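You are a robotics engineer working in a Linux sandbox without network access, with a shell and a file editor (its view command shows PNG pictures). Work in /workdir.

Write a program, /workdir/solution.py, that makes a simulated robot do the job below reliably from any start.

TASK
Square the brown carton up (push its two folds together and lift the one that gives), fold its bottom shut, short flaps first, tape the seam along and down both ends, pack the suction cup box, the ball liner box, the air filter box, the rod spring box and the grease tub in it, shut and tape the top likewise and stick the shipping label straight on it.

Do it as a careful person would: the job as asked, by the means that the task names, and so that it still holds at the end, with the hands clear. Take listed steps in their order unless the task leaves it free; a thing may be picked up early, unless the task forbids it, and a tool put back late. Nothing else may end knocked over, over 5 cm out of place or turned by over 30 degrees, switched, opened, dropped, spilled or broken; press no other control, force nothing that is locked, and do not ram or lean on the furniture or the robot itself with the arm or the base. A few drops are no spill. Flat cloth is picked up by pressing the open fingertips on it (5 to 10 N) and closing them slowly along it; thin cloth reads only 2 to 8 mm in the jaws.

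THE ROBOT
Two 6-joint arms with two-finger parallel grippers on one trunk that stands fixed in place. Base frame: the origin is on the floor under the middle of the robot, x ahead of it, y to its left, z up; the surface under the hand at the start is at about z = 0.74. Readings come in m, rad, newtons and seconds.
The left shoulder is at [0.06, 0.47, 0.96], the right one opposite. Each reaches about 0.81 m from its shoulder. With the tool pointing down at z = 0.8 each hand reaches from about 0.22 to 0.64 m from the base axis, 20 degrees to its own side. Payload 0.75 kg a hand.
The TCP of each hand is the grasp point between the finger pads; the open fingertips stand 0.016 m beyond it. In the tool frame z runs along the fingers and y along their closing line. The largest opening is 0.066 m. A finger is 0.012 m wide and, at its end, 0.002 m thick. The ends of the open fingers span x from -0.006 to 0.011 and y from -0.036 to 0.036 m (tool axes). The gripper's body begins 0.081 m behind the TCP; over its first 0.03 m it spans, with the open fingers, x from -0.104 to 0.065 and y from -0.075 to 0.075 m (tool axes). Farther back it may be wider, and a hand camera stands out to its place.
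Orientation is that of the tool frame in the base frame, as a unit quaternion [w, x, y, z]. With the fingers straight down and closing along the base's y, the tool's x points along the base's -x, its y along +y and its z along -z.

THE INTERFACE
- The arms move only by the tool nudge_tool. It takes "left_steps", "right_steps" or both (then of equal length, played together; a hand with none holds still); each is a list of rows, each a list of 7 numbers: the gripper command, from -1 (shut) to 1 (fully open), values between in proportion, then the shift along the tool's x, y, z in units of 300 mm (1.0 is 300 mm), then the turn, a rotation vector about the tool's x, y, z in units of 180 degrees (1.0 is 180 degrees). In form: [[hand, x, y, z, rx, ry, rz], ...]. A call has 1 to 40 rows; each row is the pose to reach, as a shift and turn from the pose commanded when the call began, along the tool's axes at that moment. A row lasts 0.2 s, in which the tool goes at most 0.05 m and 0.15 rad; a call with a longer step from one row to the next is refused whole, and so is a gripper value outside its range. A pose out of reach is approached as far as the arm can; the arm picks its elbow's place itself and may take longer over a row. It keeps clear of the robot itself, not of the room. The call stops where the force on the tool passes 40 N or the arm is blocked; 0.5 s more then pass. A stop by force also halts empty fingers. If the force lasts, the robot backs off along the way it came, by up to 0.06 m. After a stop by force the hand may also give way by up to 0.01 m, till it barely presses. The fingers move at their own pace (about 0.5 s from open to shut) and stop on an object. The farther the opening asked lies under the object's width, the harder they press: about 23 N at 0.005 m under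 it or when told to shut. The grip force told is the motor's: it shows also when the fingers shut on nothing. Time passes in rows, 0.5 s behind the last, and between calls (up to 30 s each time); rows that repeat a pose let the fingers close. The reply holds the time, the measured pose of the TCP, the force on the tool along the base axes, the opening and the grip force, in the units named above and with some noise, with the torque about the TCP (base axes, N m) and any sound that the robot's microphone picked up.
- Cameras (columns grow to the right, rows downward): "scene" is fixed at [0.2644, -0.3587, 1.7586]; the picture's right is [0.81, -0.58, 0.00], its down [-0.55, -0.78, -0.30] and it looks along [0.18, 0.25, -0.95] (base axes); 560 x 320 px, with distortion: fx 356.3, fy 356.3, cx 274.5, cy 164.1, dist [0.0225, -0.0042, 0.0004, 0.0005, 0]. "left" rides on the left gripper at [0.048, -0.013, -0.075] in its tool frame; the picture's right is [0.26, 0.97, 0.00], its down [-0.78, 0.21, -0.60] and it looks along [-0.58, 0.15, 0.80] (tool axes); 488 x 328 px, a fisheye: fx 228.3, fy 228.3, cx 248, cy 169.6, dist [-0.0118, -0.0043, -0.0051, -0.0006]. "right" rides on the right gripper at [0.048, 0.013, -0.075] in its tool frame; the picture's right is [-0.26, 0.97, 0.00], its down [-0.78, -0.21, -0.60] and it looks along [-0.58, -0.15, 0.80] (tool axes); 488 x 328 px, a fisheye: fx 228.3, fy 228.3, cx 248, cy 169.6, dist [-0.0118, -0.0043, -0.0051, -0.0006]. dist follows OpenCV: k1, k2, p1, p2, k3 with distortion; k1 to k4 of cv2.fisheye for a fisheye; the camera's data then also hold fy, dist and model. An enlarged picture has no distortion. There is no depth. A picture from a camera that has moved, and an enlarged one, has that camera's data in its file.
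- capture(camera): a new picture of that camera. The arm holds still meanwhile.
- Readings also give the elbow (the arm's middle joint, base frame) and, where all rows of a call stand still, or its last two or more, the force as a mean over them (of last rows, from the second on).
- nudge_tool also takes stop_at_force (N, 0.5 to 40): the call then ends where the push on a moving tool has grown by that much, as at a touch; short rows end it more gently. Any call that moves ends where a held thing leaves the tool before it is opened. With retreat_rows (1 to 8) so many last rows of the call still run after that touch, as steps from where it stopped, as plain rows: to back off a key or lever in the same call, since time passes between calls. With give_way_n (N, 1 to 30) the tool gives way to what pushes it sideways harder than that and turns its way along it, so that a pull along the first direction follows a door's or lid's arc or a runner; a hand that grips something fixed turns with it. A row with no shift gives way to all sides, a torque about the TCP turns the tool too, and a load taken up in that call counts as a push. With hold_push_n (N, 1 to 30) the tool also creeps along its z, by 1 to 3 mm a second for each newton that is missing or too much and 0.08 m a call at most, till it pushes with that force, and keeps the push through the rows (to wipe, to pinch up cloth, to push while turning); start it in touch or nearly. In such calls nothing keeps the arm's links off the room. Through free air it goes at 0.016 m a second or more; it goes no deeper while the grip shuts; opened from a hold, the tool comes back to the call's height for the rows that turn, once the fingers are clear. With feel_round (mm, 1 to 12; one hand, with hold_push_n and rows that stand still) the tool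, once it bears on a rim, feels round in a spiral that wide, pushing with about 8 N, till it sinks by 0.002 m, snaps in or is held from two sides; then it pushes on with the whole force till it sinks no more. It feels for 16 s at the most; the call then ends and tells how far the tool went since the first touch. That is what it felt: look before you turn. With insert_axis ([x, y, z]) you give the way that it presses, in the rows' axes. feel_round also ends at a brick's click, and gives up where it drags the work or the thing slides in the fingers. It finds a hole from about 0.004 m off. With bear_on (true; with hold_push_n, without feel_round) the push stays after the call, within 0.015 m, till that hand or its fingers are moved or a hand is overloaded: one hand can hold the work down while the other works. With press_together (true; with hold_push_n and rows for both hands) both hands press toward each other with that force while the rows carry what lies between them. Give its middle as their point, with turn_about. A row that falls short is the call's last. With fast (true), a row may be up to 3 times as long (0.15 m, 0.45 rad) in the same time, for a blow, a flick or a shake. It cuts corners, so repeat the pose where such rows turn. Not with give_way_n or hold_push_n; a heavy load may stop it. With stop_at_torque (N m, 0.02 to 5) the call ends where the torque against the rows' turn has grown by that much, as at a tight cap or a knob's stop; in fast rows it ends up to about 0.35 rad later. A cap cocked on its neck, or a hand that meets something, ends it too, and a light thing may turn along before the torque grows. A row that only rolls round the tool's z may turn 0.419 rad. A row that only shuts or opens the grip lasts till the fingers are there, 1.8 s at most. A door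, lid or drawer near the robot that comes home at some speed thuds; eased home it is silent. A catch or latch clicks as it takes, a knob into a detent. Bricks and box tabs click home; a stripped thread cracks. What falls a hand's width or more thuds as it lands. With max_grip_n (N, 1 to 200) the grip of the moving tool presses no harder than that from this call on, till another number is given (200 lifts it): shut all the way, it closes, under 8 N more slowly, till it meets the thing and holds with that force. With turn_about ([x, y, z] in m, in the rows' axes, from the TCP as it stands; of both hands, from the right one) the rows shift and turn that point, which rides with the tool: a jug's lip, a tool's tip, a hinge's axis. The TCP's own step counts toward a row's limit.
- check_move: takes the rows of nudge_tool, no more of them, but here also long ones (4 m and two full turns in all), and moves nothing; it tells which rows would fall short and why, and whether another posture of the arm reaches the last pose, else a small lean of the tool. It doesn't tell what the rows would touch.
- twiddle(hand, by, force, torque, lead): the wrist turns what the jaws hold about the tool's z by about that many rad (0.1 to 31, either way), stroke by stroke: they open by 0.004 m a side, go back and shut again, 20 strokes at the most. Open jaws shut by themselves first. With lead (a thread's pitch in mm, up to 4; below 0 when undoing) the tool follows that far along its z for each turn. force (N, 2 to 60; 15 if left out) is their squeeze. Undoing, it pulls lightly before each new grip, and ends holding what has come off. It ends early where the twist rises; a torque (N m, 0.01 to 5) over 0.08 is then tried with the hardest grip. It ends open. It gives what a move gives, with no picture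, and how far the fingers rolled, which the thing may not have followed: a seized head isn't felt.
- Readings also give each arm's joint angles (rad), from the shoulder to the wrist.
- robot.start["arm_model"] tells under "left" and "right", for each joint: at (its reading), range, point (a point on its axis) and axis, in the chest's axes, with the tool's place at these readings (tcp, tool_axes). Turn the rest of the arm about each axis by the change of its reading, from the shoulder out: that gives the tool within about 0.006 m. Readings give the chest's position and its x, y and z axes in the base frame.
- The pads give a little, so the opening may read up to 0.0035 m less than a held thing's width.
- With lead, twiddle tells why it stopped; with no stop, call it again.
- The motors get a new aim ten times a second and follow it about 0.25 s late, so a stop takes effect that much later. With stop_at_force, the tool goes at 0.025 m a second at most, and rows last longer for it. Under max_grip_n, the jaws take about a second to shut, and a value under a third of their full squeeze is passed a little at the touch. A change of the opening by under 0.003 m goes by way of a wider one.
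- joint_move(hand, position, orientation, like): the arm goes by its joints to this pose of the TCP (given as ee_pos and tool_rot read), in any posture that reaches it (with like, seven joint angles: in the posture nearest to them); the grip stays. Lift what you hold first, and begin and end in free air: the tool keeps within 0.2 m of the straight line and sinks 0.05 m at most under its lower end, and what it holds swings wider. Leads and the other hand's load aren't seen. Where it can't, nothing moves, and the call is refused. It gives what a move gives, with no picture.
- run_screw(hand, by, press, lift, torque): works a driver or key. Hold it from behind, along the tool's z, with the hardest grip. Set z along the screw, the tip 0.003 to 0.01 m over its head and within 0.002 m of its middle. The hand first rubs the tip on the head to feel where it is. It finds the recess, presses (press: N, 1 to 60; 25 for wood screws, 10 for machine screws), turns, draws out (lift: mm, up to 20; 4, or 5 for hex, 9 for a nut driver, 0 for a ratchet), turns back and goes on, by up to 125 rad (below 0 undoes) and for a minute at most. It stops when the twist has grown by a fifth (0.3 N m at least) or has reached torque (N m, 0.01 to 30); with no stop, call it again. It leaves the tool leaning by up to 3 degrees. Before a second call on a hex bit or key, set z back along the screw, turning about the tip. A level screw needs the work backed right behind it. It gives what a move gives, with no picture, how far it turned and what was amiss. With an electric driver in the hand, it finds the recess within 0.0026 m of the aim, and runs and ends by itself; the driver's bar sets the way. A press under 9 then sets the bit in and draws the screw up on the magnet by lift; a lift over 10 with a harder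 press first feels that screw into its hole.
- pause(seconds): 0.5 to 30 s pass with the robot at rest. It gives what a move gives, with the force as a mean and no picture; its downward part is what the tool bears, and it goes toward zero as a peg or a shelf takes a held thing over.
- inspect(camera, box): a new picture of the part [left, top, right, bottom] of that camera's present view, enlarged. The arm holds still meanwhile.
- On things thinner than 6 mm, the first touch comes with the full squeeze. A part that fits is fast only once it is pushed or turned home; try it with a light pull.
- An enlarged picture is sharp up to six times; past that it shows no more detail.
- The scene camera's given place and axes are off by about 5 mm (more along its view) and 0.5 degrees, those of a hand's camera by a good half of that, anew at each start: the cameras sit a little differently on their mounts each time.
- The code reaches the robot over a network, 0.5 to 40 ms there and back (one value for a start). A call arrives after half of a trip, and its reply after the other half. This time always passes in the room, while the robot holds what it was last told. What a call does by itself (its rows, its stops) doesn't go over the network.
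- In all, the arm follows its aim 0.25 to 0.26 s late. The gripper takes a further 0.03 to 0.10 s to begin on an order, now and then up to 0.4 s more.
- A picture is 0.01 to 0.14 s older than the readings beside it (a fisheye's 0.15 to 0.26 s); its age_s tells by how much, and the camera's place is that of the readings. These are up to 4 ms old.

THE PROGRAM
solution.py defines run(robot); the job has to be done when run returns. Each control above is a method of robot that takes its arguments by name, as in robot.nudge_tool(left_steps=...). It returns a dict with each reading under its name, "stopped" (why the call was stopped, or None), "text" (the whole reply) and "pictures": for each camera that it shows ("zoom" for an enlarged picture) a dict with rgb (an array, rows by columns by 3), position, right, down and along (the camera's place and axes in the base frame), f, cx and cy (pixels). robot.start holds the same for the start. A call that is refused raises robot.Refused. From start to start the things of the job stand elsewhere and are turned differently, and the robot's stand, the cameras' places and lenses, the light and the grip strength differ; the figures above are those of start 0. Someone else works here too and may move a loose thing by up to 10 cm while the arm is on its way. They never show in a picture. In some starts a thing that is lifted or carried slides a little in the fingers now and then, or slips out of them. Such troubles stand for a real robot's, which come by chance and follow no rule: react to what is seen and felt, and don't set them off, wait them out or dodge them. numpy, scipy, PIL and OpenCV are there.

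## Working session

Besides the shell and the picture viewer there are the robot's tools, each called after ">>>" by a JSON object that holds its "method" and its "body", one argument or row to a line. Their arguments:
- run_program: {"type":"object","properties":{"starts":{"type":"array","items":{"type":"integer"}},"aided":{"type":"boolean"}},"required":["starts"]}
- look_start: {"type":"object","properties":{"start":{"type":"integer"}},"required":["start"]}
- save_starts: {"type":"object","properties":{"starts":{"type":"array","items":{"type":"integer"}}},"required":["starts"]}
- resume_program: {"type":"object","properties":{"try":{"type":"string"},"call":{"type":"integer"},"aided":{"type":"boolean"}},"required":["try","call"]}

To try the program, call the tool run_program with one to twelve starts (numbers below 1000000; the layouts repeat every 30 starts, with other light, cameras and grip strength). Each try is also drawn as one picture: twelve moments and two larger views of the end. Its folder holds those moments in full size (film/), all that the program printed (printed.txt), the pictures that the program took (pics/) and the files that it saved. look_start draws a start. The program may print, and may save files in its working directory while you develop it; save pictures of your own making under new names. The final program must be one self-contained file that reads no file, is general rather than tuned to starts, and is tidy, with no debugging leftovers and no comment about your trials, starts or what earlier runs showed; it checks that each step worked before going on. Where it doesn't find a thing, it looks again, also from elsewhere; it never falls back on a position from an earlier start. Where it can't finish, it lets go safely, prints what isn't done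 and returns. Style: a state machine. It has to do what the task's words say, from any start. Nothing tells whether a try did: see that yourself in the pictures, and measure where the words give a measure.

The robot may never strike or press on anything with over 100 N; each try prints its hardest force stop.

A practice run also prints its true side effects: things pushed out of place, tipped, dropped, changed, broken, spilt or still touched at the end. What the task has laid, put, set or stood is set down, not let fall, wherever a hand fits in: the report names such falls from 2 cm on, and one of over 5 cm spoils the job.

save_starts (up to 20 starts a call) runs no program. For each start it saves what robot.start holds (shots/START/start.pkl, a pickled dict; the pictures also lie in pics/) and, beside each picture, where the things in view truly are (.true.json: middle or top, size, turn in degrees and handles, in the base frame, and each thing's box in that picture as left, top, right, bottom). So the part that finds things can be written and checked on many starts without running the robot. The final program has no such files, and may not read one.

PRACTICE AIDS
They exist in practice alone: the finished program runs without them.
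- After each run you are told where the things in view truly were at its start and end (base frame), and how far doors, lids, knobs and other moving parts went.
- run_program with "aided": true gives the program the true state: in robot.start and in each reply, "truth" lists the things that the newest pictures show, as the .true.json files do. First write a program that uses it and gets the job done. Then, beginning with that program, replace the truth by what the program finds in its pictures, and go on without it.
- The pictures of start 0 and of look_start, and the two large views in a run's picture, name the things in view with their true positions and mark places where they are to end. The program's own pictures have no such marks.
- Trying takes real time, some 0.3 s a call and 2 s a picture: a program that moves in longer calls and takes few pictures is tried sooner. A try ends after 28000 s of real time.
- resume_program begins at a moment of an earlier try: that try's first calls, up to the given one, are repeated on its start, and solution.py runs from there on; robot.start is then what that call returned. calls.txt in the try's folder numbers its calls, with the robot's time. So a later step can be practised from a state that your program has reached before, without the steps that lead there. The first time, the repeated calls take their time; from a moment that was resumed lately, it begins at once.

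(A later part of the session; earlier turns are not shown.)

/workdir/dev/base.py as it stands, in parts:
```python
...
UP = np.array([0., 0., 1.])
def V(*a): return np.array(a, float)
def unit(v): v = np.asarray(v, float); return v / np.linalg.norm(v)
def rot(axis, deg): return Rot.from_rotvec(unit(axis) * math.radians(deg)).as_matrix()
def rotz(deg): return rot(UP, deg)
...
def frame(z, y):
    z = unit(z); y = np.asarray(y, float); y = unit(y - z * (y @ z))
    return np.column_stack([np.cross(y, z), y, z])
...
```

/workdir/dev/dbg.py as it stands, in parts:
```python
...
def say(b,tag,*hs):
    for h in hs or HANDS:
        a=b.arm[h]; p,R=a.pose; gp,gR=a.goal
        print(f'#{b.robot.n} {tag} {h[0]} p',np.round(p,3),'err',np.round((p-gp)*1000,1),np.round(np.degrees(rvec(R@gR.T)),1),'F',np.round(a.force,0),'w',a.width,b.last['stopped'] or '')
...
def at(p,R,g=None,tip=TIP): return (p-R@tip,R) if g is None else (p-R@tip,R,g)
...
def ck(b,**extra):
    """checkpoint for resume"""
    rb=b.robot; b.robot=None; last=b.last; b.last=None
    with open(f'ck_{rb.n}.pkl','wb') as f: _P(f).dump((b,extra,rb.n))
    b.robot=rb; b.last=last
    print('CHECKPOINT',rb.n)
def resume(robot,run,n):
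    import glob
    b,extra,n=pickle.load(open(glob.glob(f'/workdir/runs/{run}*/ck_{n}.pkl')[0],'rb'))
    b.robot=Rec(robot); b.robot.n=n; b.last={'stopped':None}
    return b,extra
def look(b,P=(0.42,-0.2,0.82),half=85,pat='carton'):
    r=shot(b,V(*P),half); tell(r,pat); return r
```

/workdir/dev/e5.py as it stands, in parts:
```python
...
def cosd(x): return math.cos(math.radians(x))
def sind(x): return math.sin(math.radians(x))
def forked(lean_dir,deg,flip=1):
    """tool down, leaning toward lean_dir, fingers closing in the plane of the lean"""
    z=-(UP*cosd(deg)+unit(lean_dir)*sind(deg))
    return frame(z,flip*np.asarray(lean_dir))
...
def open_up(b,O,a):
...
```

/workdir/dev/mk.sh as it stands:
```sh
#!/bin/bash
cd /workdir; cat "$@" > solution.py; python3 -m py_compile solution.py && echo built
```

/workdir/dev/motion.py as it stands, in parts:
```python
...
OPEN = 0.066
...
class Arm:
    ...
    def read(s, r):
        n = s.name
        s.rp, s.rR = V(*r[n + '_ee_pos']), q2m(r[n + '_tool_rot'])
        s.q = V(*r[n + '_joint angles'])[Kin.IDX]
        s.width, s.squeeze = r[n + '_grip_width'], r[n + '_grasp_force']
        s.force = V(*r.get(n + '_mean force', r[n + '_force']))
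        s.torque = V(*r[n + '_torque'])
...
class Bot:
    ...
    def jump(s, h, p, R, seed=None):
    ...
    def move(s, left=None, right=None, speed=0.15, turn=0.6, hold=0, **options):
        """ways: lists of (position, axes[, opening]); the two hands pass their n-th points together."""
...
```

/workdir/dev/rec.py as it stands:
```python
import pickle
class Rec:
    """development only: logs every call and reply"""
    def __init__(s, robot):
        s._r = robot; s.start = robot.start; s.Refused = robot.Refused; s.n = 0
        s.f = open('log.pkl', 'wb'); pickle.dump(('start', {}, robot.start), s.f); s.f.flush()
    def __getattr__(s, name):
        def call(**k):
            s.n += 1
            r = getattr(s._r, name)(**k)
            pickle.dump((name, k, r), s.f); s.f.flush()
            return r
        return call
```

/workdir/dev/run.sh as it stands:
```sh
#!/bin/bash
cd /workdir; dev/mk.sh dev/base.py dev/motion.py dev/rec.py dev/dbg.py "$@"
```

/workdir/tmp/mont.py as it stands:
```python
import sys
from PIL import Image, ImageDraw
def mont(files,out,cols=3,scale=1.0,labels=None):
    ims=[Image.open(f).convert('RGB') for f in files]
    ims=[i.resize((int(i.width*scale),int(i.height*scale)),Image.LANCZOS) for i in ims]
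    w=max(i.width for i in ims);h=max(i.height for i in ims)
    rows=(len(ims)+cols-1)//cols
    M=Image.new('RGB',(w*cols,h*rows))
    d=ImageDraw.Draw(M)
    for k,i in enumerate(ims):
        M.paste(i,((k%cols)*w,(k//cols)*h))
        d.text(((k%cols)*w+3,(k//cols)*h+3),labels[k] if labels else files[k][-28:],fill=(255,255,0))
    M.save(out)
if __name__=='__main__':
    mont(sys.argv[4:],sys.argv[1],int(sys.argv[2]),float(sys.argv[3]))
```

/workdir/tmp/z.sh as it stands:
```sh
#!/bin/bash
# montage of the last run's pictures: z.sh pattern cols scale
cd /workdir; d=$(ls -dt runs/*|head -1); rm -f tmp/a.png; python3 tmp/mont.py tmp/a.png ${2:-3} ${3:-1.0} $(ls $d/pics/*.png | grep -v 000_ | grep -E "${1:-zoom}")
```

>>> {"method": "run_program", "body": {
  "starts": [9],
  "aided": true
}}

```text
start 9: the program ran to its end; ended at 32 s after 20 calls; force stops 0; side effects: none; picture: runs/028_start9/film.png
truly, at the start (base frame, m): suction cup box middle [0.324, 0.103, 0.76], turned -176.0 degrees; brown carton inside top [0.365, -0.095, 0.823], turned -90.0 degrees; ball liner box middle [0.295, 0.19, 0.755], turned -90.0 degrees; air filter box middle [0.44, 0.096, 0.76], turned 127.0 degrees; rod spring box middle [0.471, 0.218, 0.754], turned 67.0 degrees; grease tub middle [0.386, 0.185, 0.759], turned -86.0 degrees; shipping label middle [0.59, 0.14, 0.815], turned -90.0 degrees; brown carton front bottom flap middle [0.319, -0.095, 0.742], turned to 0.0 degrees (shut 90.0, open 0.0); brown carton left bottom flap middle [0.323, -0.06, 0.748], turned to 0.0 degrees (shut 90.0, open 0.0); brown carton back bottom flap middle [0.319, -0.255, 0.751], turned to 0.0 degrees (shut 90.0, open 0.0); brown carton left wall middle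 [0.41, -0.06, 0.748], turned to 2.0 degrees (shut 90.0, open 0.0); brown carton back wall middle [0.41, -0.255, 0.751], turned to 178.0 degrees (shut 90.0, open 0.0); brown carton left top flap middle [0.497, -0.06, 0.748], turned to 0.0 degrees (shut 90.0, open 0.0); brown carton front top flap middle [0.501, -0.095, 0.742], turned to 0.0 degrees (shut 90.0, open 0.0); brown carton back top flap middle [0.501, -0.255, 0.751], turned to 0.0 degrees (shut 90.0, open 0.0); folded teal t-shirt middle [0.386, 0.41, 0.791], turned -90.0 degrees
truly, at the end (base frame, m): brown carton middle [0.42, -0.228, 0.742], turned -88.0 degrees; suction cup box middle [0.324, 0.103, 0.76], turned -176.0 degrees; brown carton inside top [0.375, -0.229, 0.823], turned -88.0 degrees; ball liner box middle [0.295, 0.19, 0.755], turned -90.0 degrees; air filter box middle [0.44, 0.096, 0.76], turned 127.0 degrees; rod spring box middle [0.471, 0.218, 0.754], turned 67.0 degrees; grease tub middle [0.386, 0.185, 0.759], turned -86.0 degrees; shipping label middle [0.59, 0.14, 0.815], turned -90.0 degrees; brown carton right wall middle [0.424, -0.355, 0.823], turned to 82.6 degrees (shut 90.0, open 0.0); brown carton back wall middle [0.42, -0.248, 0.904], turned to 97.4 degrees (shut 90.0, open 0.0); brown carton right bottom flap middle [0.337, -0.358, 0.823], turned to -0.0 degrees (shut 90.0, open 0.0); brown carton back bottom flap middle [0.329, -0.251, 0.904], turned to 0.1 degrees (shut 90.0, open 0.0); brown carton right top flap middle [0.511, -0.352, 0.823], turned to 0.0 degrees (shut 90.0, open 0.0); brown carton left wall middle [0.416, -0.121, 0.823], turned to 82.6 degrees (shut 90.0, open 0.0); brown carton back top flap middle [0.512, -0.245, 0.904], turned to 0.0 degrees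 (shut 90.0, open 0.0); brown carton left top flap middle [0.503, -0.118, 0.823], turned to -0.0 degrees (shut 90.0, open 0.0)
truly, parts that move: brown carton front bottom flap turns from 90 (shut) to 0 (open) degrees: 0 at the start, 0 to 0.3 on the way, 0.3 at the end; brown carton left bottom flap turns from 90 (shut) to 0 (open) degrees: 0 at the start, 0 to 0 on the way, -0 at the end; brown carton back bottom flap turns from 90 (shut) to 0 (open) degrees: 0 at the start, 0 to 0.1 on the way, 0.1 at the end; brown carton left wall turns from 90 (shut) to 0 (open) degrees: 2 at the start, 2 to 135.1 on the way, 82.6 at the end; brown carton back wall turns from 90 (shut) to 0 (open) degrees: 178 at the start, 45 to 178 on the way, 97.4 at the end; brown carton left top flap turns from 90 (shut) to 0 (open) degrees: 0 at the start, 0 to 0 on the way, -0 at the end; brown carton front top flap turns from 90 (shut) to 0 (open) degrees: 0 at the start, 0 to 0.1 on the way, 0.1 at the end; brown carton back top flap turns from 90 (shut) to 0 (open) degrees: 0 at the start, 0 to 0 on the way, 0 at the end
#2 down l p [0.408 0.037 0.761] err [-2.2  2.4 -0. ] [0.3 0.4 0.1] F [-6.  5.  6.] w 0.0658 
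#2 down r p [ 0.404 -0.384  0.757] err [-6.2  0.3 -1.5] [-0.2  0.9  0. ] F [-4.  0.  3.] w 0.0658 
#4 push l p [0.431 0.034 0.761] err [21.5 23.  -0.5] [ 1.6 -0.4  0.9] F [-2. 17. 12.] w 0.0659 
#4 push r p [ 0.416 -0.366  0.774] err [  6.3 -46.9  -4.9] [-2.2  0.3 -2. ] F [ -6. -27.   4.] w 0.066 
0.3995504024298425
    c back wall 172; c left wall 8
#6 lift l p [0.432 0.034 0.761] err [22.  23.4 -0.4] [ 1.6 -0.4  0.9] F [-2. 15.  9.] w 0.0659 
#6 lift r p [ 0.415 -0.35   0.824] err [  5.5 -31.6  -2.3] [-1.7  0.2 -1.5] F [ -2. -18.   1.] w 0.066 
0.389438989894738
    c back wall 153; c left wall 27
#8 th70 l p [ 0.433 -0.024  0.772] err [22.8 26.  -8.8] [ 1.9 -0.3  1.7] F [-5. 16.  1.] w 0.0659 
#8 th70 r p [ 0.415 -0.335  0.898] err [  4.9 -13.8   3.2] [-1.1 -0.2 -0.6] F [ -5. -10.   8.] w 0.066 
    c back wall 113; c left wall 67
#10 th105 l p [ 0.423 -0.081  0.772] err [13.1 11.5 -4.4] [ 0.8 -0.4  1.2] F [-3.  9.  3.] w 0.0659 
#10 th105 r p [ 0.413 -0.284  0.911] err [ 3.   4.9 15.7] [ 0.2 -1.7  1. ] F [-1.  1. 21.] w 0.0659 
    c back wall 71; c left wall 109
#12 away l p [0.41  0.048 0.853] err [-0.5  0.  -3.4] [-0.1  0.3  0.3] F [ 4. -4. -3.] w 0.066 
#12 away r p [ 0.409 -0.251  0.875] err [-0.9 -1.  -0.1] [-0.1  0.2 -0.2] F [-5. -6.  1.] w 0.066 
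    c back wall 50; c left wall 130; c right wall 130
#14 over130 r p [ 0.41  -0.239  0.866] err [ 0.4 -3.2  4. ] [-0.3  0.3 -0.4] F [-6. -7.  7.] w 0.066 
    c back wall 45; c left wall 135; c right wall 135
#16 over138 r p [ 0.416 -0.231  0.866] err [  6.  -11.5  19.2] [-1.  -0.1 -0.4] F [ -9. -14.  26.] w 0.066 
    c back wall 45; c left wall 135; c right wall 135
    c [0.42, -0.228, 0.742] y-88.0 t0; c back bottom flap 0; c back top flap 0; c back wall 97; c left top flap -0; c left wall 83; c right bottom flap -0; c right top flap 0; c right wall 83
CHECKPOINT 20
```

```bash
cd /workdir
python3 - <<'EOF'
s=open('/workdir/dev/e5.py').read()
open('/workdir/dev/s1.py','w').write(s[:s.index('def run')])
EOF
cat > dev/s2.py <<'EOF'
def T(r,n):
    t=[t for t in r['truth'] if t['name']=='brown carton '+n]
    return t[0] if t else None
def squeeze_pose(c,n,e,half,kappa=30,g=None):
    """n: from the hand to the carton; e: side to which the hand's body leans"""
    z=n*cosd(kappa)-e*sind(kappa)
    R=frame(z,np.cross(z,-e))
    return at(c-n*half,R,g,V(0,0,0.016))
def roll(b,c0,c1,a0,a1,half,sign=1,top=0.91):
    """quarter turn about the horizontal axis a (left to right); sign 1 raises the near side"""
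    def both(c,a,psi,gap,g=None):
        e=rot(-a,psi*sign)@UP
        return squeeze_pose(c,a,e,half+gap,g=g),squeeze_pose(c,-a,e,half+gap,g=g)
    def go(keys,**k):
        ps=[both(*x) for x in keys]
        return b.move(left=[p[0] for p in ps],right=[p[1] for p in ps],**k)
    l,r=both(c0+UP*0.10,a0,-45,0.03,OPEN)
    b.jump('left',*l[:2]); b.jump('right',*r[:2])
    go([(c0,a0,-45,0.025,OPEN)]); say(b,'beside')
    go([(c0,a0,-45,-0.014)],speed=0.03,hold=1); say(b,'squeezed'); look(b,pat='wall')
    keys=[]
    for f in np.linspace(0.15,1,7):
        c=c0+(c1-c0)*f; psi=-45+90*max(0,(f-0.15)/0.85)
        c[2]=np.interp(f,[0,0.15,0.45,0.8,1],[c0[2],c0[2]+0.03,top,top,c1[2]+0.015])
        keys.append((c,unit(a0+(a1-a0)*f),psi,-0.014))
    go(keys,speed=0.08,turn=0.5,hold=1); say(b,'rolled'); look(b)
    go([(c1,a1,45,-0.014)],speed=0.03,hold=1); say(b,'down')
    go([(c1,a1,45,0.025)],speed=0.04); go([(c1+UP*0.08,a1,20,0.05)])
    return look(b)
EOF
cat > dev/e6.py <<'EOF'
def run(robot):
    b,_=resume(robot,'028',20)
    a=rotz(2)@V(0,-1,0)
    c0=V(0.420,-0.238,0.823)
    r=roll(b,c0,V(0.42,-0.12,0.872),a,V(0,-1,0),0.1185)
    ck(b)
EOF
dev/run.sh dev/s1.py dev/s2.py dev/e6.py
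```

```text
built
```

>>> {"method": "resume_program", "body": {
  "try": "028_start9",
  "call": 20,
  "aided": true
}}

```text
start 9: the program ran to its end; ended at 51 s after 12 calls; force stops 0; side effects: none; picture: runs/029_start9/film.png
truly, at the start (base frame, m): suction cup box middle [0.324, 0.103, 0.76], turned -176.0 degrees; brown carton inside top [0.365, -0.095, 0.823], turned -90.0 degrees; ball liner box middle [0.295, 0.19, 0.755], turned -90.0 degrees; air filter box middle [0.44, 0.096, 0.76], turned 127.0 degrees; rod spring box middle [0.471, 0.218, 0.754], turned 67.0 degrees; grease tub middle [0.386, 0.185, 0.759], turned -86.0 degrees; shipping label middle [0.59, 0.14, 0.815], turned -90.0 degrees; brown carton front bottom flap middle [0.319, -0.095, 0.742], turned to 0.0 degrees (shut 90.0, open 0.0); brown carton left bottom flap middle [0.323, -0.06, 0.748], turned to 0.0 degrees (shut 90.0, open 0.0); brown carton back bottom flap middle [0.319, -0.255, 0.751], turned to 0.0 degrees (shut 90.0, open 0.0); brown carton left wall middle [0.41, -0.06, 0.748], turned to 2.0 degrees (shut 90.0, open 0.0); brown carton back wall middle [0.41, -0.255, 0.751], turned to 178.0 degrees (shut 90.0, open 0.0); brown carton left top flap middle [0.497, -0.06, 0.748], turned to 0.0 degrees (shut 90.0, open 0.0); brown carton front top flap middle [0.501, -0.095, 0.742], turned to 0.0 degrees (shut 90.0, open 0.0); brown carton back top flap middle [0.501, -0.255, 0.751], turned to 0.0 degrees (shut 90.0, open 0.0); folded teal t-shirt middle [0.386, 0.41, 0.791], turned -90.0 degrees
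truly, at the end (base frame, m): brown carton middle [0.343, -0.117, 0.871], turned -92.0 degrees; suction cup box middle [0.324, 0.103, 0.76], turned -176.0 degrees; brown carton inside top [0.425, -0.12, 0.916], turned -92.0 degrees; ball liner box middle [0.295, 0.19, 0.755], turned -90.0 degrees; air filter box middle [0.44, 0.096, 0.76], turned 127.0 degrees; rod spring box middle [0.471, 0.218, 0.754], turned 67.0 degrees; grease tub middle [0.386, 0.185, 0.759], turned -86.0 degrees; shipping label middle [0.59, 0.14, 0.815], turned -90.0 degrees; brown carton right bottom flap middle [0.42, -0.234, 0.959], turned to -0.0 degrees (shut 90.0, open 0.0); brown carton left bottom flap middle [0.43, -0.001, 0.959], turned to -0.0 degrees (shut 90.0, open 0.0); brown carton left wall middle [0.43, -0.001, 0.871], turned to 91.8 degrees (shut 90.0, open 0.0); brown carton right wall middle [0.42, -0.234, 0.871], turned to 91.8 degrees (shut 90.0, open 0.0); brown carton left top flap middle [0.43, -0.001, 0.784], turned to -0.0 degrees (shut 90.0, open 0.0); brown carton right top flap middle [0.42, -0.234, 0.784], turned to 0.0 degrees (shut 90.0, open 0.0); brown carton back bottom flap middle [0.507, -0.118, 0.963], turned to 0.1 degrees (shut 90.0, open 0.0); brown carton front bottom flap middle [0.344, -0.117, 0.963], turned to 0.8 degrees (shut 90.0, open 0.0)
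truly, parts that move: brown carton front bottom flap turns from 90 (shut) to 0 (open) degrees: 0 at the start, 0 to 0.8 on the way, 0.8 at the end; brown carton left bottom flap turns from 90 (shut) to 0 (open) degrees: 0 at the start, 0 to 0 on the way, -0 at the end; brown carton back bottom flap turns from 90 (shut) to 0 (open) degrees: 0 at the start, 0 to 0.1 on the way, 0.1 at the end; brown carton left wall turns from 90 (shut) to 0 (open) degrees: 2 at the start, 2 to 135.1 on the way, 91.8 at the end; brown carton back wall turns from 90 (shut) to 0 (open) degrees: 178 at the start, 45 to 178 on the way, 88.2 at the end; brown carton left top flap turns from 90 (shut) to 0 (open) degrees: 0 at the start, 0 to 0 on the way, -0 at the end; brown carton front top flap turns from 90 (shut) to 0 (open) degrees: 0 at the start, 0 to 0.1 on the way, 0 at the end; brown carton back top flap turns from 90 (shut) to 0 (open) degrees: 0 at the start, 0 to 13.2 on the way, 13.2 at the end
#23 beside l p [ 0.41  -0.082  0.832] err [ 0.9 -0.7  3.6] [0.2 0.1 0.1] F [-3.  5.  3.] w 0.066 
#23 beside r p [ 0.419 -0.396  0.83 ] err [-0.9 -0.2  1.5] [0.1 0.2 0. ] F [-3.  0.  3.] w 0.066 
#24 squeezed l p [ 0.425 -0.11   0.831] err [14.6 10.3  2.4] [-0.1 -0.1  1.6] F [-6. 16.  6.] w 0.0656 
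#24 squeezed r p [ 0.425 -0.375  0.83 ] err [  6.8 -18.3   1. ] [-0.4 -0.4 -3. ] F [  3. -12.  -4.] w 0.0659 
    c back wall 91; c left wall 89; c right wall 89
#27 rolled l p [0.438 0.012 0.89 ] err [12.1 13.4 -2.6] [ 0.6 -0.3  1.1] F [-6. 12.  2.] w 0.0659 
#27 rolled r p [ 0.433 -0.255  0.894] err [  6.8 -16.2   1.5] [-0.1 -0.4 -1.5] F [ -5. -10.   3.] w 0.066 
    c [0.349, -0.117, 0.906] y-94.0 t104; c back bottom flap 0; c back wall 88; c left bottom flap -0; c left top flap -0; c left wall 92; c right bottom flap -0; c right top flap 0; c right wall 92
#29 down l p [0.438 0.012 0.879] err [12.5 13.7  1.3] [ 0.2 -0.3  1.1] F [-5. 11.  4.] w 0.066 
#29 down r p [ 0.433 -0.254  0.882] err [  7.1 -15.5   4.6] [ 0.1 -0.2 -1.4] F [ -6. -10.   6.] w 0.066 
    c [0.343, -0.117, 0.871] y-92.0 t90; c back bottom flap 0; c front bottom flap 1; c left bottom flap -0; c left top flap -0; c left wall 92; c right bottom flap -0; c right top flap 0; c right wall 92
CHECKPOINT 32
```

```bash
cd /workdir && tmp/z.sh zoom 3 0.9
```

```text
(no output)
```

View /workdir/tmp/a.png

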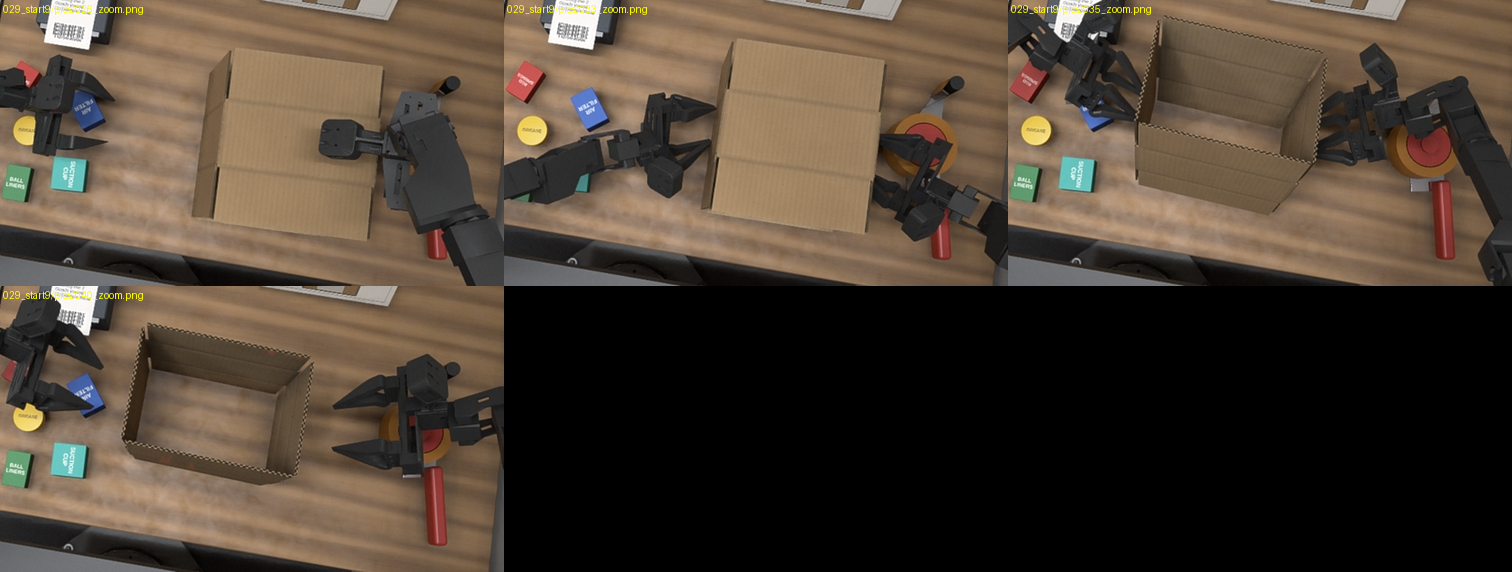

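```bash
cd /workdir && cat > dev/s2.py <<'EOF'
def T(r,n):
    t=[t for t in r['truth'] if t['name']=='brown carton '+n]
    return t[0] if t else None
def squeeze_pose(c,n,e,half,kappa=30,g=None):
    """n: from the hand to the carton; e: side to which the hand's body leans"""
    z=n*cosd(kappa)-e*sind(kappa)
    R=frame(z,np.cross(z,-e))
    return at(c-n*half,R,g,V(0,0,0.016))
def roll(b,c0,c1,a0,a1,half,sign=1,top=0.91):
    """quarter turn about the horizontal axis a (left to right); sign 1 raises the near side"""
    def both(c,a,psi,gap):
        e=rot(-a,psi*sign)@UP
        return squeeze_pose(c,a,e,half+gap,g=OPEN),squeeze_pose(c,-a,rot(-a,psi*sign*0.3)@UP,half+gap,g=0)
    def go(keys,**k):
        ps=[both(*x) for x in keys]
        return b.move(left=[p[0] for p in ps],right=[p[1] for p in ps],**k)
    l,r=both(c0+UP*0.10,a0,-45,0.03)
    b.jump('left',*l[:2]); b.jump('right',*r[:2])
    go([(c0,a0,-45,0.025)]); say(b,'beside')
    go([(c0,a0,-45,-0.010)],speed=0.03,hold=1); say(b,'squeezed'); look(b,pat='wall')
    keys=[]
    for f in np.linspace(0.15,1,7):
        c=c0+(c1-c0)*f; psi=-45+90*max(0,(f-0.15)/0.85)
        c[2]=np.interp(f,[0,0.15,0.45,0.8,1],[c0[2],c0[2]+0.04,top,top,c1[2]+0.015])
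        keys.append((c,unit(a0+(a1-a0)*f),psi,-0.010))
    go(keys,speed=0.08,turn=0.5,hold=1); say(b,'rolled'); look(b)
    go([(c1,a1,45,-0.010)],speed=0.03,hold=1); say(b,'down')
    go([(c1,a1,45,0.025)],speed=0.04); go([(c1+UP*0.08,a1,20,0.05)])
    return look(b)
def short_flaps(b,c,a,zr,top=135):
    """c: middle; a: left to right; zr: height of the creases"""
    n=np.cross(UP,a)
    def pose(side,ang,r=0.05,out=0.0):
        o=a*side                      # outward
        hinge=c*V(1,1,0)+UP*zr+o*0.1135
        along=UP*cosd(ang)-o*sind(ang); normal=o*cosd(ang)+UP*sind(ang)
        lean=np.interp(ang,[0,90,135],[35,20,12])
        R=forked(o,lean,side*(-1)); R=rot(R[:,1],-8*1)@R if False else R
        return at(hinge+along*r+normal*(0.005+out),R,0.0)
    for h,s in (('left',-1),('right',1)):
        p,R,g=pose(s,0,0.06,0.03); b.jump(h,p+UP*0.03,R)
    b.move(left=pose(-1,0,0.06,0.02),right=pose(1,0,0.06,0.02)); say(b,'outside')
    for angs in ((0,15,30,45),(60,75,90),(105,120),(top,)):
        b.move(left=[pose(-1,t,np.interp(t,[0,90],[0.06,0.045])) for t in angs],right=[pose(1,t,np.interp(t,[0,90],[0.06,0.045])) for t in angs],speed=0.04,hold=1); say(b,f'{angs[-1]}'); look(b)
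    b.move(left=[pose(-1,t,0.045) for t in (110,85,60)],right=[pose(1,t,0.045) for t in (110,85,60)],speed=0.04)
    (pl,Rl),(pr,Rr)=b.arm['left'].goal,b.arm['right'].goal
    b.move(left=(pl+UP*0.06-a*0.1,Rl),right=(pr+UP*0.06+a*0.1,Rr)); return look(b)
EOF
cat > dev/e6.py <<'EOF'
def run(robot):
    b,_=resume(robot,'028',20)
    a=rotz(2)@V(0,-1,0)
    c0=V(0.420,-0.238,0.823)
    r=roll(b,c0,V(0.41,-0.10,0.872),a,V(0,-1,0),0.1185)
    l,rr=V(*T(r,'left wall')['centre']),V(*T(r,'right wall')['centre'])
    ck(b,c=(l+rr)/2,a=unit(rr-l))
    short_flaps(b,(l+rr)/2,unit(rr-l),0.92)
    ck(b)
EOF
dev/run.sh dev/s1.py dev/s2.py dev/e6.py
```

```text
built
```

>>> {"method": "resume_program", "body": {
  "try": "028_start9",
  "call": 20,
  "aided": true
}}

```text
start 9: the program crashed; ended at 62 s after 21 calls; force stops 0; side effects: kit carton left bottom is still touched; kit carton right bottom is still touched; picture: runs/030_start9/film.png
truly, at the start (base frame, m): suction cup box middle [0.324, 0.103, 0.76], turned -176.0 degrees; brown carton inside top [0.365, -0.095, 0.823], turned -90.0 degrees; ball liner box middle [0.295, 0.19, 0.755], turned -90.0 degrees; air filter box middle [0.44, 0.096, 0.76], turned 127.0 degrees; rod spring box middle [0.471, 0.218, 0.754], turned 67.0 degrees; grease tub middle [0.386, 0.185, 0.759], turned -86.0 degrees; shipping label middle [0.59, 0.14, 0.815], turned -90.0 degrees; brown carton front bottom flap middle [0.319, -0.095, 0.742], turned to 0.0 degrees (shut 90.0, open 0.0); brown carton left bottom flap middle [0.323, -0.06, 0.748], turned to 0.0 degrees (shut 90.0, open 0.0); brown carton back bottom flap middle [0.319, -0.255, 0.751], turned to 0.0 degrees (shut 90.0, open 0.0); brown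 carton left wall middle [0.41, -0.06, 0.748], turned to 2.0 degrees (shut 90.0, open 0.0); brown carton back wall middle [0.41, -0.255, 0.751], turned to 178.0 degrees (shut 90.0, open 0.0); brown carton left top flap middle [0.497, -0.06, 0.748], turned to 0.0 degrees (shut 90.0, open 0.0); brown carton front top flap middle [0.501, -0.095, 0.742], turned to 0.0 degrees (shut 90.0, open 0.0); brown carton back top flap middle [0.501, -0.255, 0.751], turned to 0.0 degrees (shut 90.0, open 0.0); folded teal t-shirt middle [0.386, 0.41, 0.791], turned -90.0 degrees
truly, at the end (base frame, m): brown carton middle [0.329, -0.091, 0.871], turned -93.0 degrees; suction cup box middle [0.324, 0.103, 0.76], turned -176.0 degrees; brown carton inside top [0.411, -0.095, 0.916], turned -93.0 degrees; ball liner box middle [0.295, 0.19, 0.755], turned -90.0 degrees; air filter box middle [0.44, 0.096, 0.76], turned 127.0 degrees; rod spring box middle [0.471, 0.218, 0.754], turned 67.0 degrees; grease tub middle [0.386, 0.185, 0.759], turned -86.0 degrees; shipping label middle [0.59, 0.14, 0.815], turned -90.0 degrees; brown carton right bottom flap middle [0.407, -0.172, 0.908], turned to 104.6 degrees (shut 90.0, open 0.0); brown carton left bottom flap middle [0.415, -0.018, 0.911], turned to 100.7 degrees (shut 90.0, open 0.0); brown carton right wall middle [0.406, -0.211, 0.871], turned to 90.4 degrees (shut 90.0, open 0.0); brown carton left wall middle [0.417, 0.022, 0.871], turned to 90.4 degrees (shut 90.0, open 0.0); brown carton back bottom flap middle [0.493, -0.098, 0.963], turned to 0.1 degrees (shut 90.0, open 0.0); brown carton back wall middle [0.493, -0.098, 0.871], turned to 89.6 degrees (shut 90.0, open 0.0); brown carton front bottom flap middle [0.33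, -0.091, 0.963], turned to 0.8 degrees (shut 90.0, open 0.0); brown carton left top flap middle [0.417, 0.022, 0.784], turned to -0.0 degrees (shut 90.0, open 0.0)
truly, parts that move: brown carton front bottom flap turns from 90 (shut) to 0 (open) degrees: 0 at the start, 0 to 0.8 on the way, 0.8 at the end; brown carton left bottom flap turns from 90 (shut) to 0 (open) degrees: 0 at the start, 0 to 100.7 on the way, 100.7 at the end; brown carton back bottom flap turns from 90 (shut) to 0 (open) degrees: 0 at the start, 0 to 0.1 on the way, 0.1 at the end; brown carton left wall turns from 90 (shut) to 0 (open) degrees: 2 at the start, 2 to 93.9 on the way, 90.4 at the end; brown carton back wall turns from 90 (shut) to 0 (open) degrees: 178 at the start, 86.1 to 178 on the way, 89.6 at the end; brown carton left top flap turns from 90 (shut) to 0 (open) degrees: 0 at the start, 0 to 0 on the way, -0 at the end; brown carton front top flap turns from 90 (shut) to 0 (open) degrees: 0 at the start, 0 to 0 on the way, 0 at the end; brown carton back top flap turns from 90 (shut) to 0 (open) degrees: 0 at the start, 0 to 0 on the way, 0 at the end
lap -0; c right top flap 0; c right wall 93
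CHECKPOINT 32
#35 outside l p [0.428 0.05  0.995] err [ 0.8 -0.2  2.1] [ 0.  -0.4 -0.1] F [ 0. -1.  2.] w 0.0 
#35 outside r p [ 0.414 -0.246  0.994] err [ 0.4 -1.2  1.2] [-0.2 -0.3 -0.1] F [ 1. -0.  2.] w 0.0 
#36 45 l p [ 0.437 -0.     0.983] err [12.1  9.6  8.3] [-0.6 -0.7  1.5] F [-5. 10.  2.] w 0.0 
#36 45 r p [ 0.422 -0.19   0.978] err [ 5.9 -5.3  2.9] [ 0.3 -0.5 -1. ] F [-5. -6.  3.] w 0.0 
    c [0.336, -0.092, 0.871] y-93.0 t90; c back bottom flap 0; c back wall 89; c front bottom flap 1; c left bottom flap 31; c left wall 91; c right bottom flap 36; c right top flap 0; c right wall 91
#38 90 l p [ 0.428 -0.024  0.953] err [ 4.1 -0.5 12.6] [-1.3 -0.9  0.6] F [-5.  7.  4.] w 0.0 
#38 90 r p [ 0.418 -0.168  0.946] err [0.8 3.2 5.8] [ 0.9 -0.6 -0.1] F [-4. -2.  4.] w 0.0 
    c [0.331, -0.091, 0.871] y-93.0 t90; c back bottom flap 0; c back wall 89; c front bottom flap 1; c left bottom flap 73; c left wall 91; c right bottom flap 77; c right top flap 0; c right wall 91
#40 120 l p [ 0.425 -0.025  0.93 ] err [ 0.5 -4.  12.4] [-1.7 -1.2 -0. ] F [-4.  3.  4.] w 0.0 
#40 120 r p [ 0.417 -0.168  0.923] err [-0.3  5.4  5.3] [ 0.9 -0.7  0.1] F [-5. -1.  3.] w 0.0 
    c [0.329, -0.091, 0.871] y-93.0 t90; c back bottom flap 0; c back wall 90; c front bottom flap 1; c left bottom flap 101; c left wall 90; c right bottom flap 105; c right top flap 0; c right wall 90
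Traceback (most recent call last):
  File "solution.py", line 368, in run
    short_flaps(b,(l+rr)/2,unit(rr-l),0.92)
    ~~~~~~~~~~~^^^^^^^^^^^^^^^^^^^^^^^^^^^^
  File "solution.py", line 357, in short_flaps
    b.move(left=[pose(-1,t,np.interp(t,[0,90],[0.06,0.045])) for t in angs],right=[pose(1,t,np.interp(t,[0,90],[0.06,0.045])) for t in angs],speed=0.04,hold=1); say(b,f'{angs[-1]}'); look(b)
    ~~~~~~^^^^^^^^^^^^^^^^^^^^^^^^^^^^^^^^^^^^^^^^^^^^^^^^^^^^^^^^^^^^^^^^^^^^^^^^^^^^^^^^^^^^^^^^^^^^^^^^^^^^^^^^^^^^^^^^^^^^^^^^^^^^^^^^^^^^^^^^^^^^^^^^^^^^^
  File "solution.py", line 197, in move
    a.stick = kept; raise Trouble(f'{h} hand cannot reach {p}, {q2}')
                    ^^^^^^^^^^^^^^^^^^^^^^^^^^^^^^^^^^^^^^^^^^^^^^^^^
<run_path>.Trouble: left hand cannot reach [ 0.4243 -0.0158  0.9074], [0.8813 0.9287 0.6067 0.1411 1.4512 0.8283]
```

```bash
cd /workdir && tmp/z.sh zoom 3 0.9; head -14 $(ls -dt runs/*|head -1)/printed.txt
```

```text
#23 beside l p [ 0.41  -0.082  0.832] err [ 0.8 -0.7  3.6] [ 0.1  0.  -0. ] F [-2.  4.  3.] w 0.066 
#23 beside r p [ 0.423 -0.396  0.832] err [-1.  -0.6  1.6] [0.1 0.2 0.1] F [-4. -0.  3.] w 0.0 
#24 squeezed l p [ 0.42  -0.109  0.831] err [10.3  7.1  2.2] [ 0.  -0.   1.2] F [-6. 14.  6.] w 0.0658 
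#24 squeezed r p [ 0.426 -0.373  0.832] err [  3.8 -12.7   0.8] [-0.3 -0.2 -1.8] F [ 3. -9. -2.] w 0.0 
    c back wall 89; c left wall 91; c right wall 91
#27 rolled l p [0.425 0.032 0.891] err [ 9.1  9.6 -1.9] [ 0.6 -0.5  0.8] F [-6.  9.  0.] w 0.066 
#27 rolled r p [ 0.416 -0.233  0.893] err [  4.1 -10.3  -1.8] [-0.7  0.1 -1.1] F [-5. -8.  0.] w 0.0 
    c [0.337, -0.098, 0.887] y-94.0 t90; c back wall 86; c front bottom flap 1; c left bottom flap -0; c left top flap -0; c left wall 94; c right bottom flap -0; c right top flap 0; c right wall 94
#29 down l p [0.426 0.033 0.878] err [10.1 10.6  0.3] [ 0.3 -0.4  1. ] F [-3.  8.  2.] w 0.066 
#29 down r p [ 0.419 -0.232  0.881] err [ 6.9 -9.7  1.5] [-0.3 -0.4 -1.4] F [ 2. -6.  4.] w 0.0 
    c [0.335, -0.097, 0.871] y-93.0 t90; c back bottom flap 0; c front bottom flap 1; c left bottom flap -0; c left top flap -0; c left wall 93; c right bottom flap -0; c right top flap 0; c right wall 93
CHECKPOINT 32
#35 outside l p [0.428 0.05  0.995] err [ 0.8 -0.2  2.1] [ 0.  -0.4 -0.1] F [ 0. -1.  2.] w 0.0 
#35 outside r p [ 0.414 -0.246  0.994] err [ 0.4 -1.2  1.2] [-0.2 -0.3 -0.1] F [ 1. -0.  2.] w 0.0 
```

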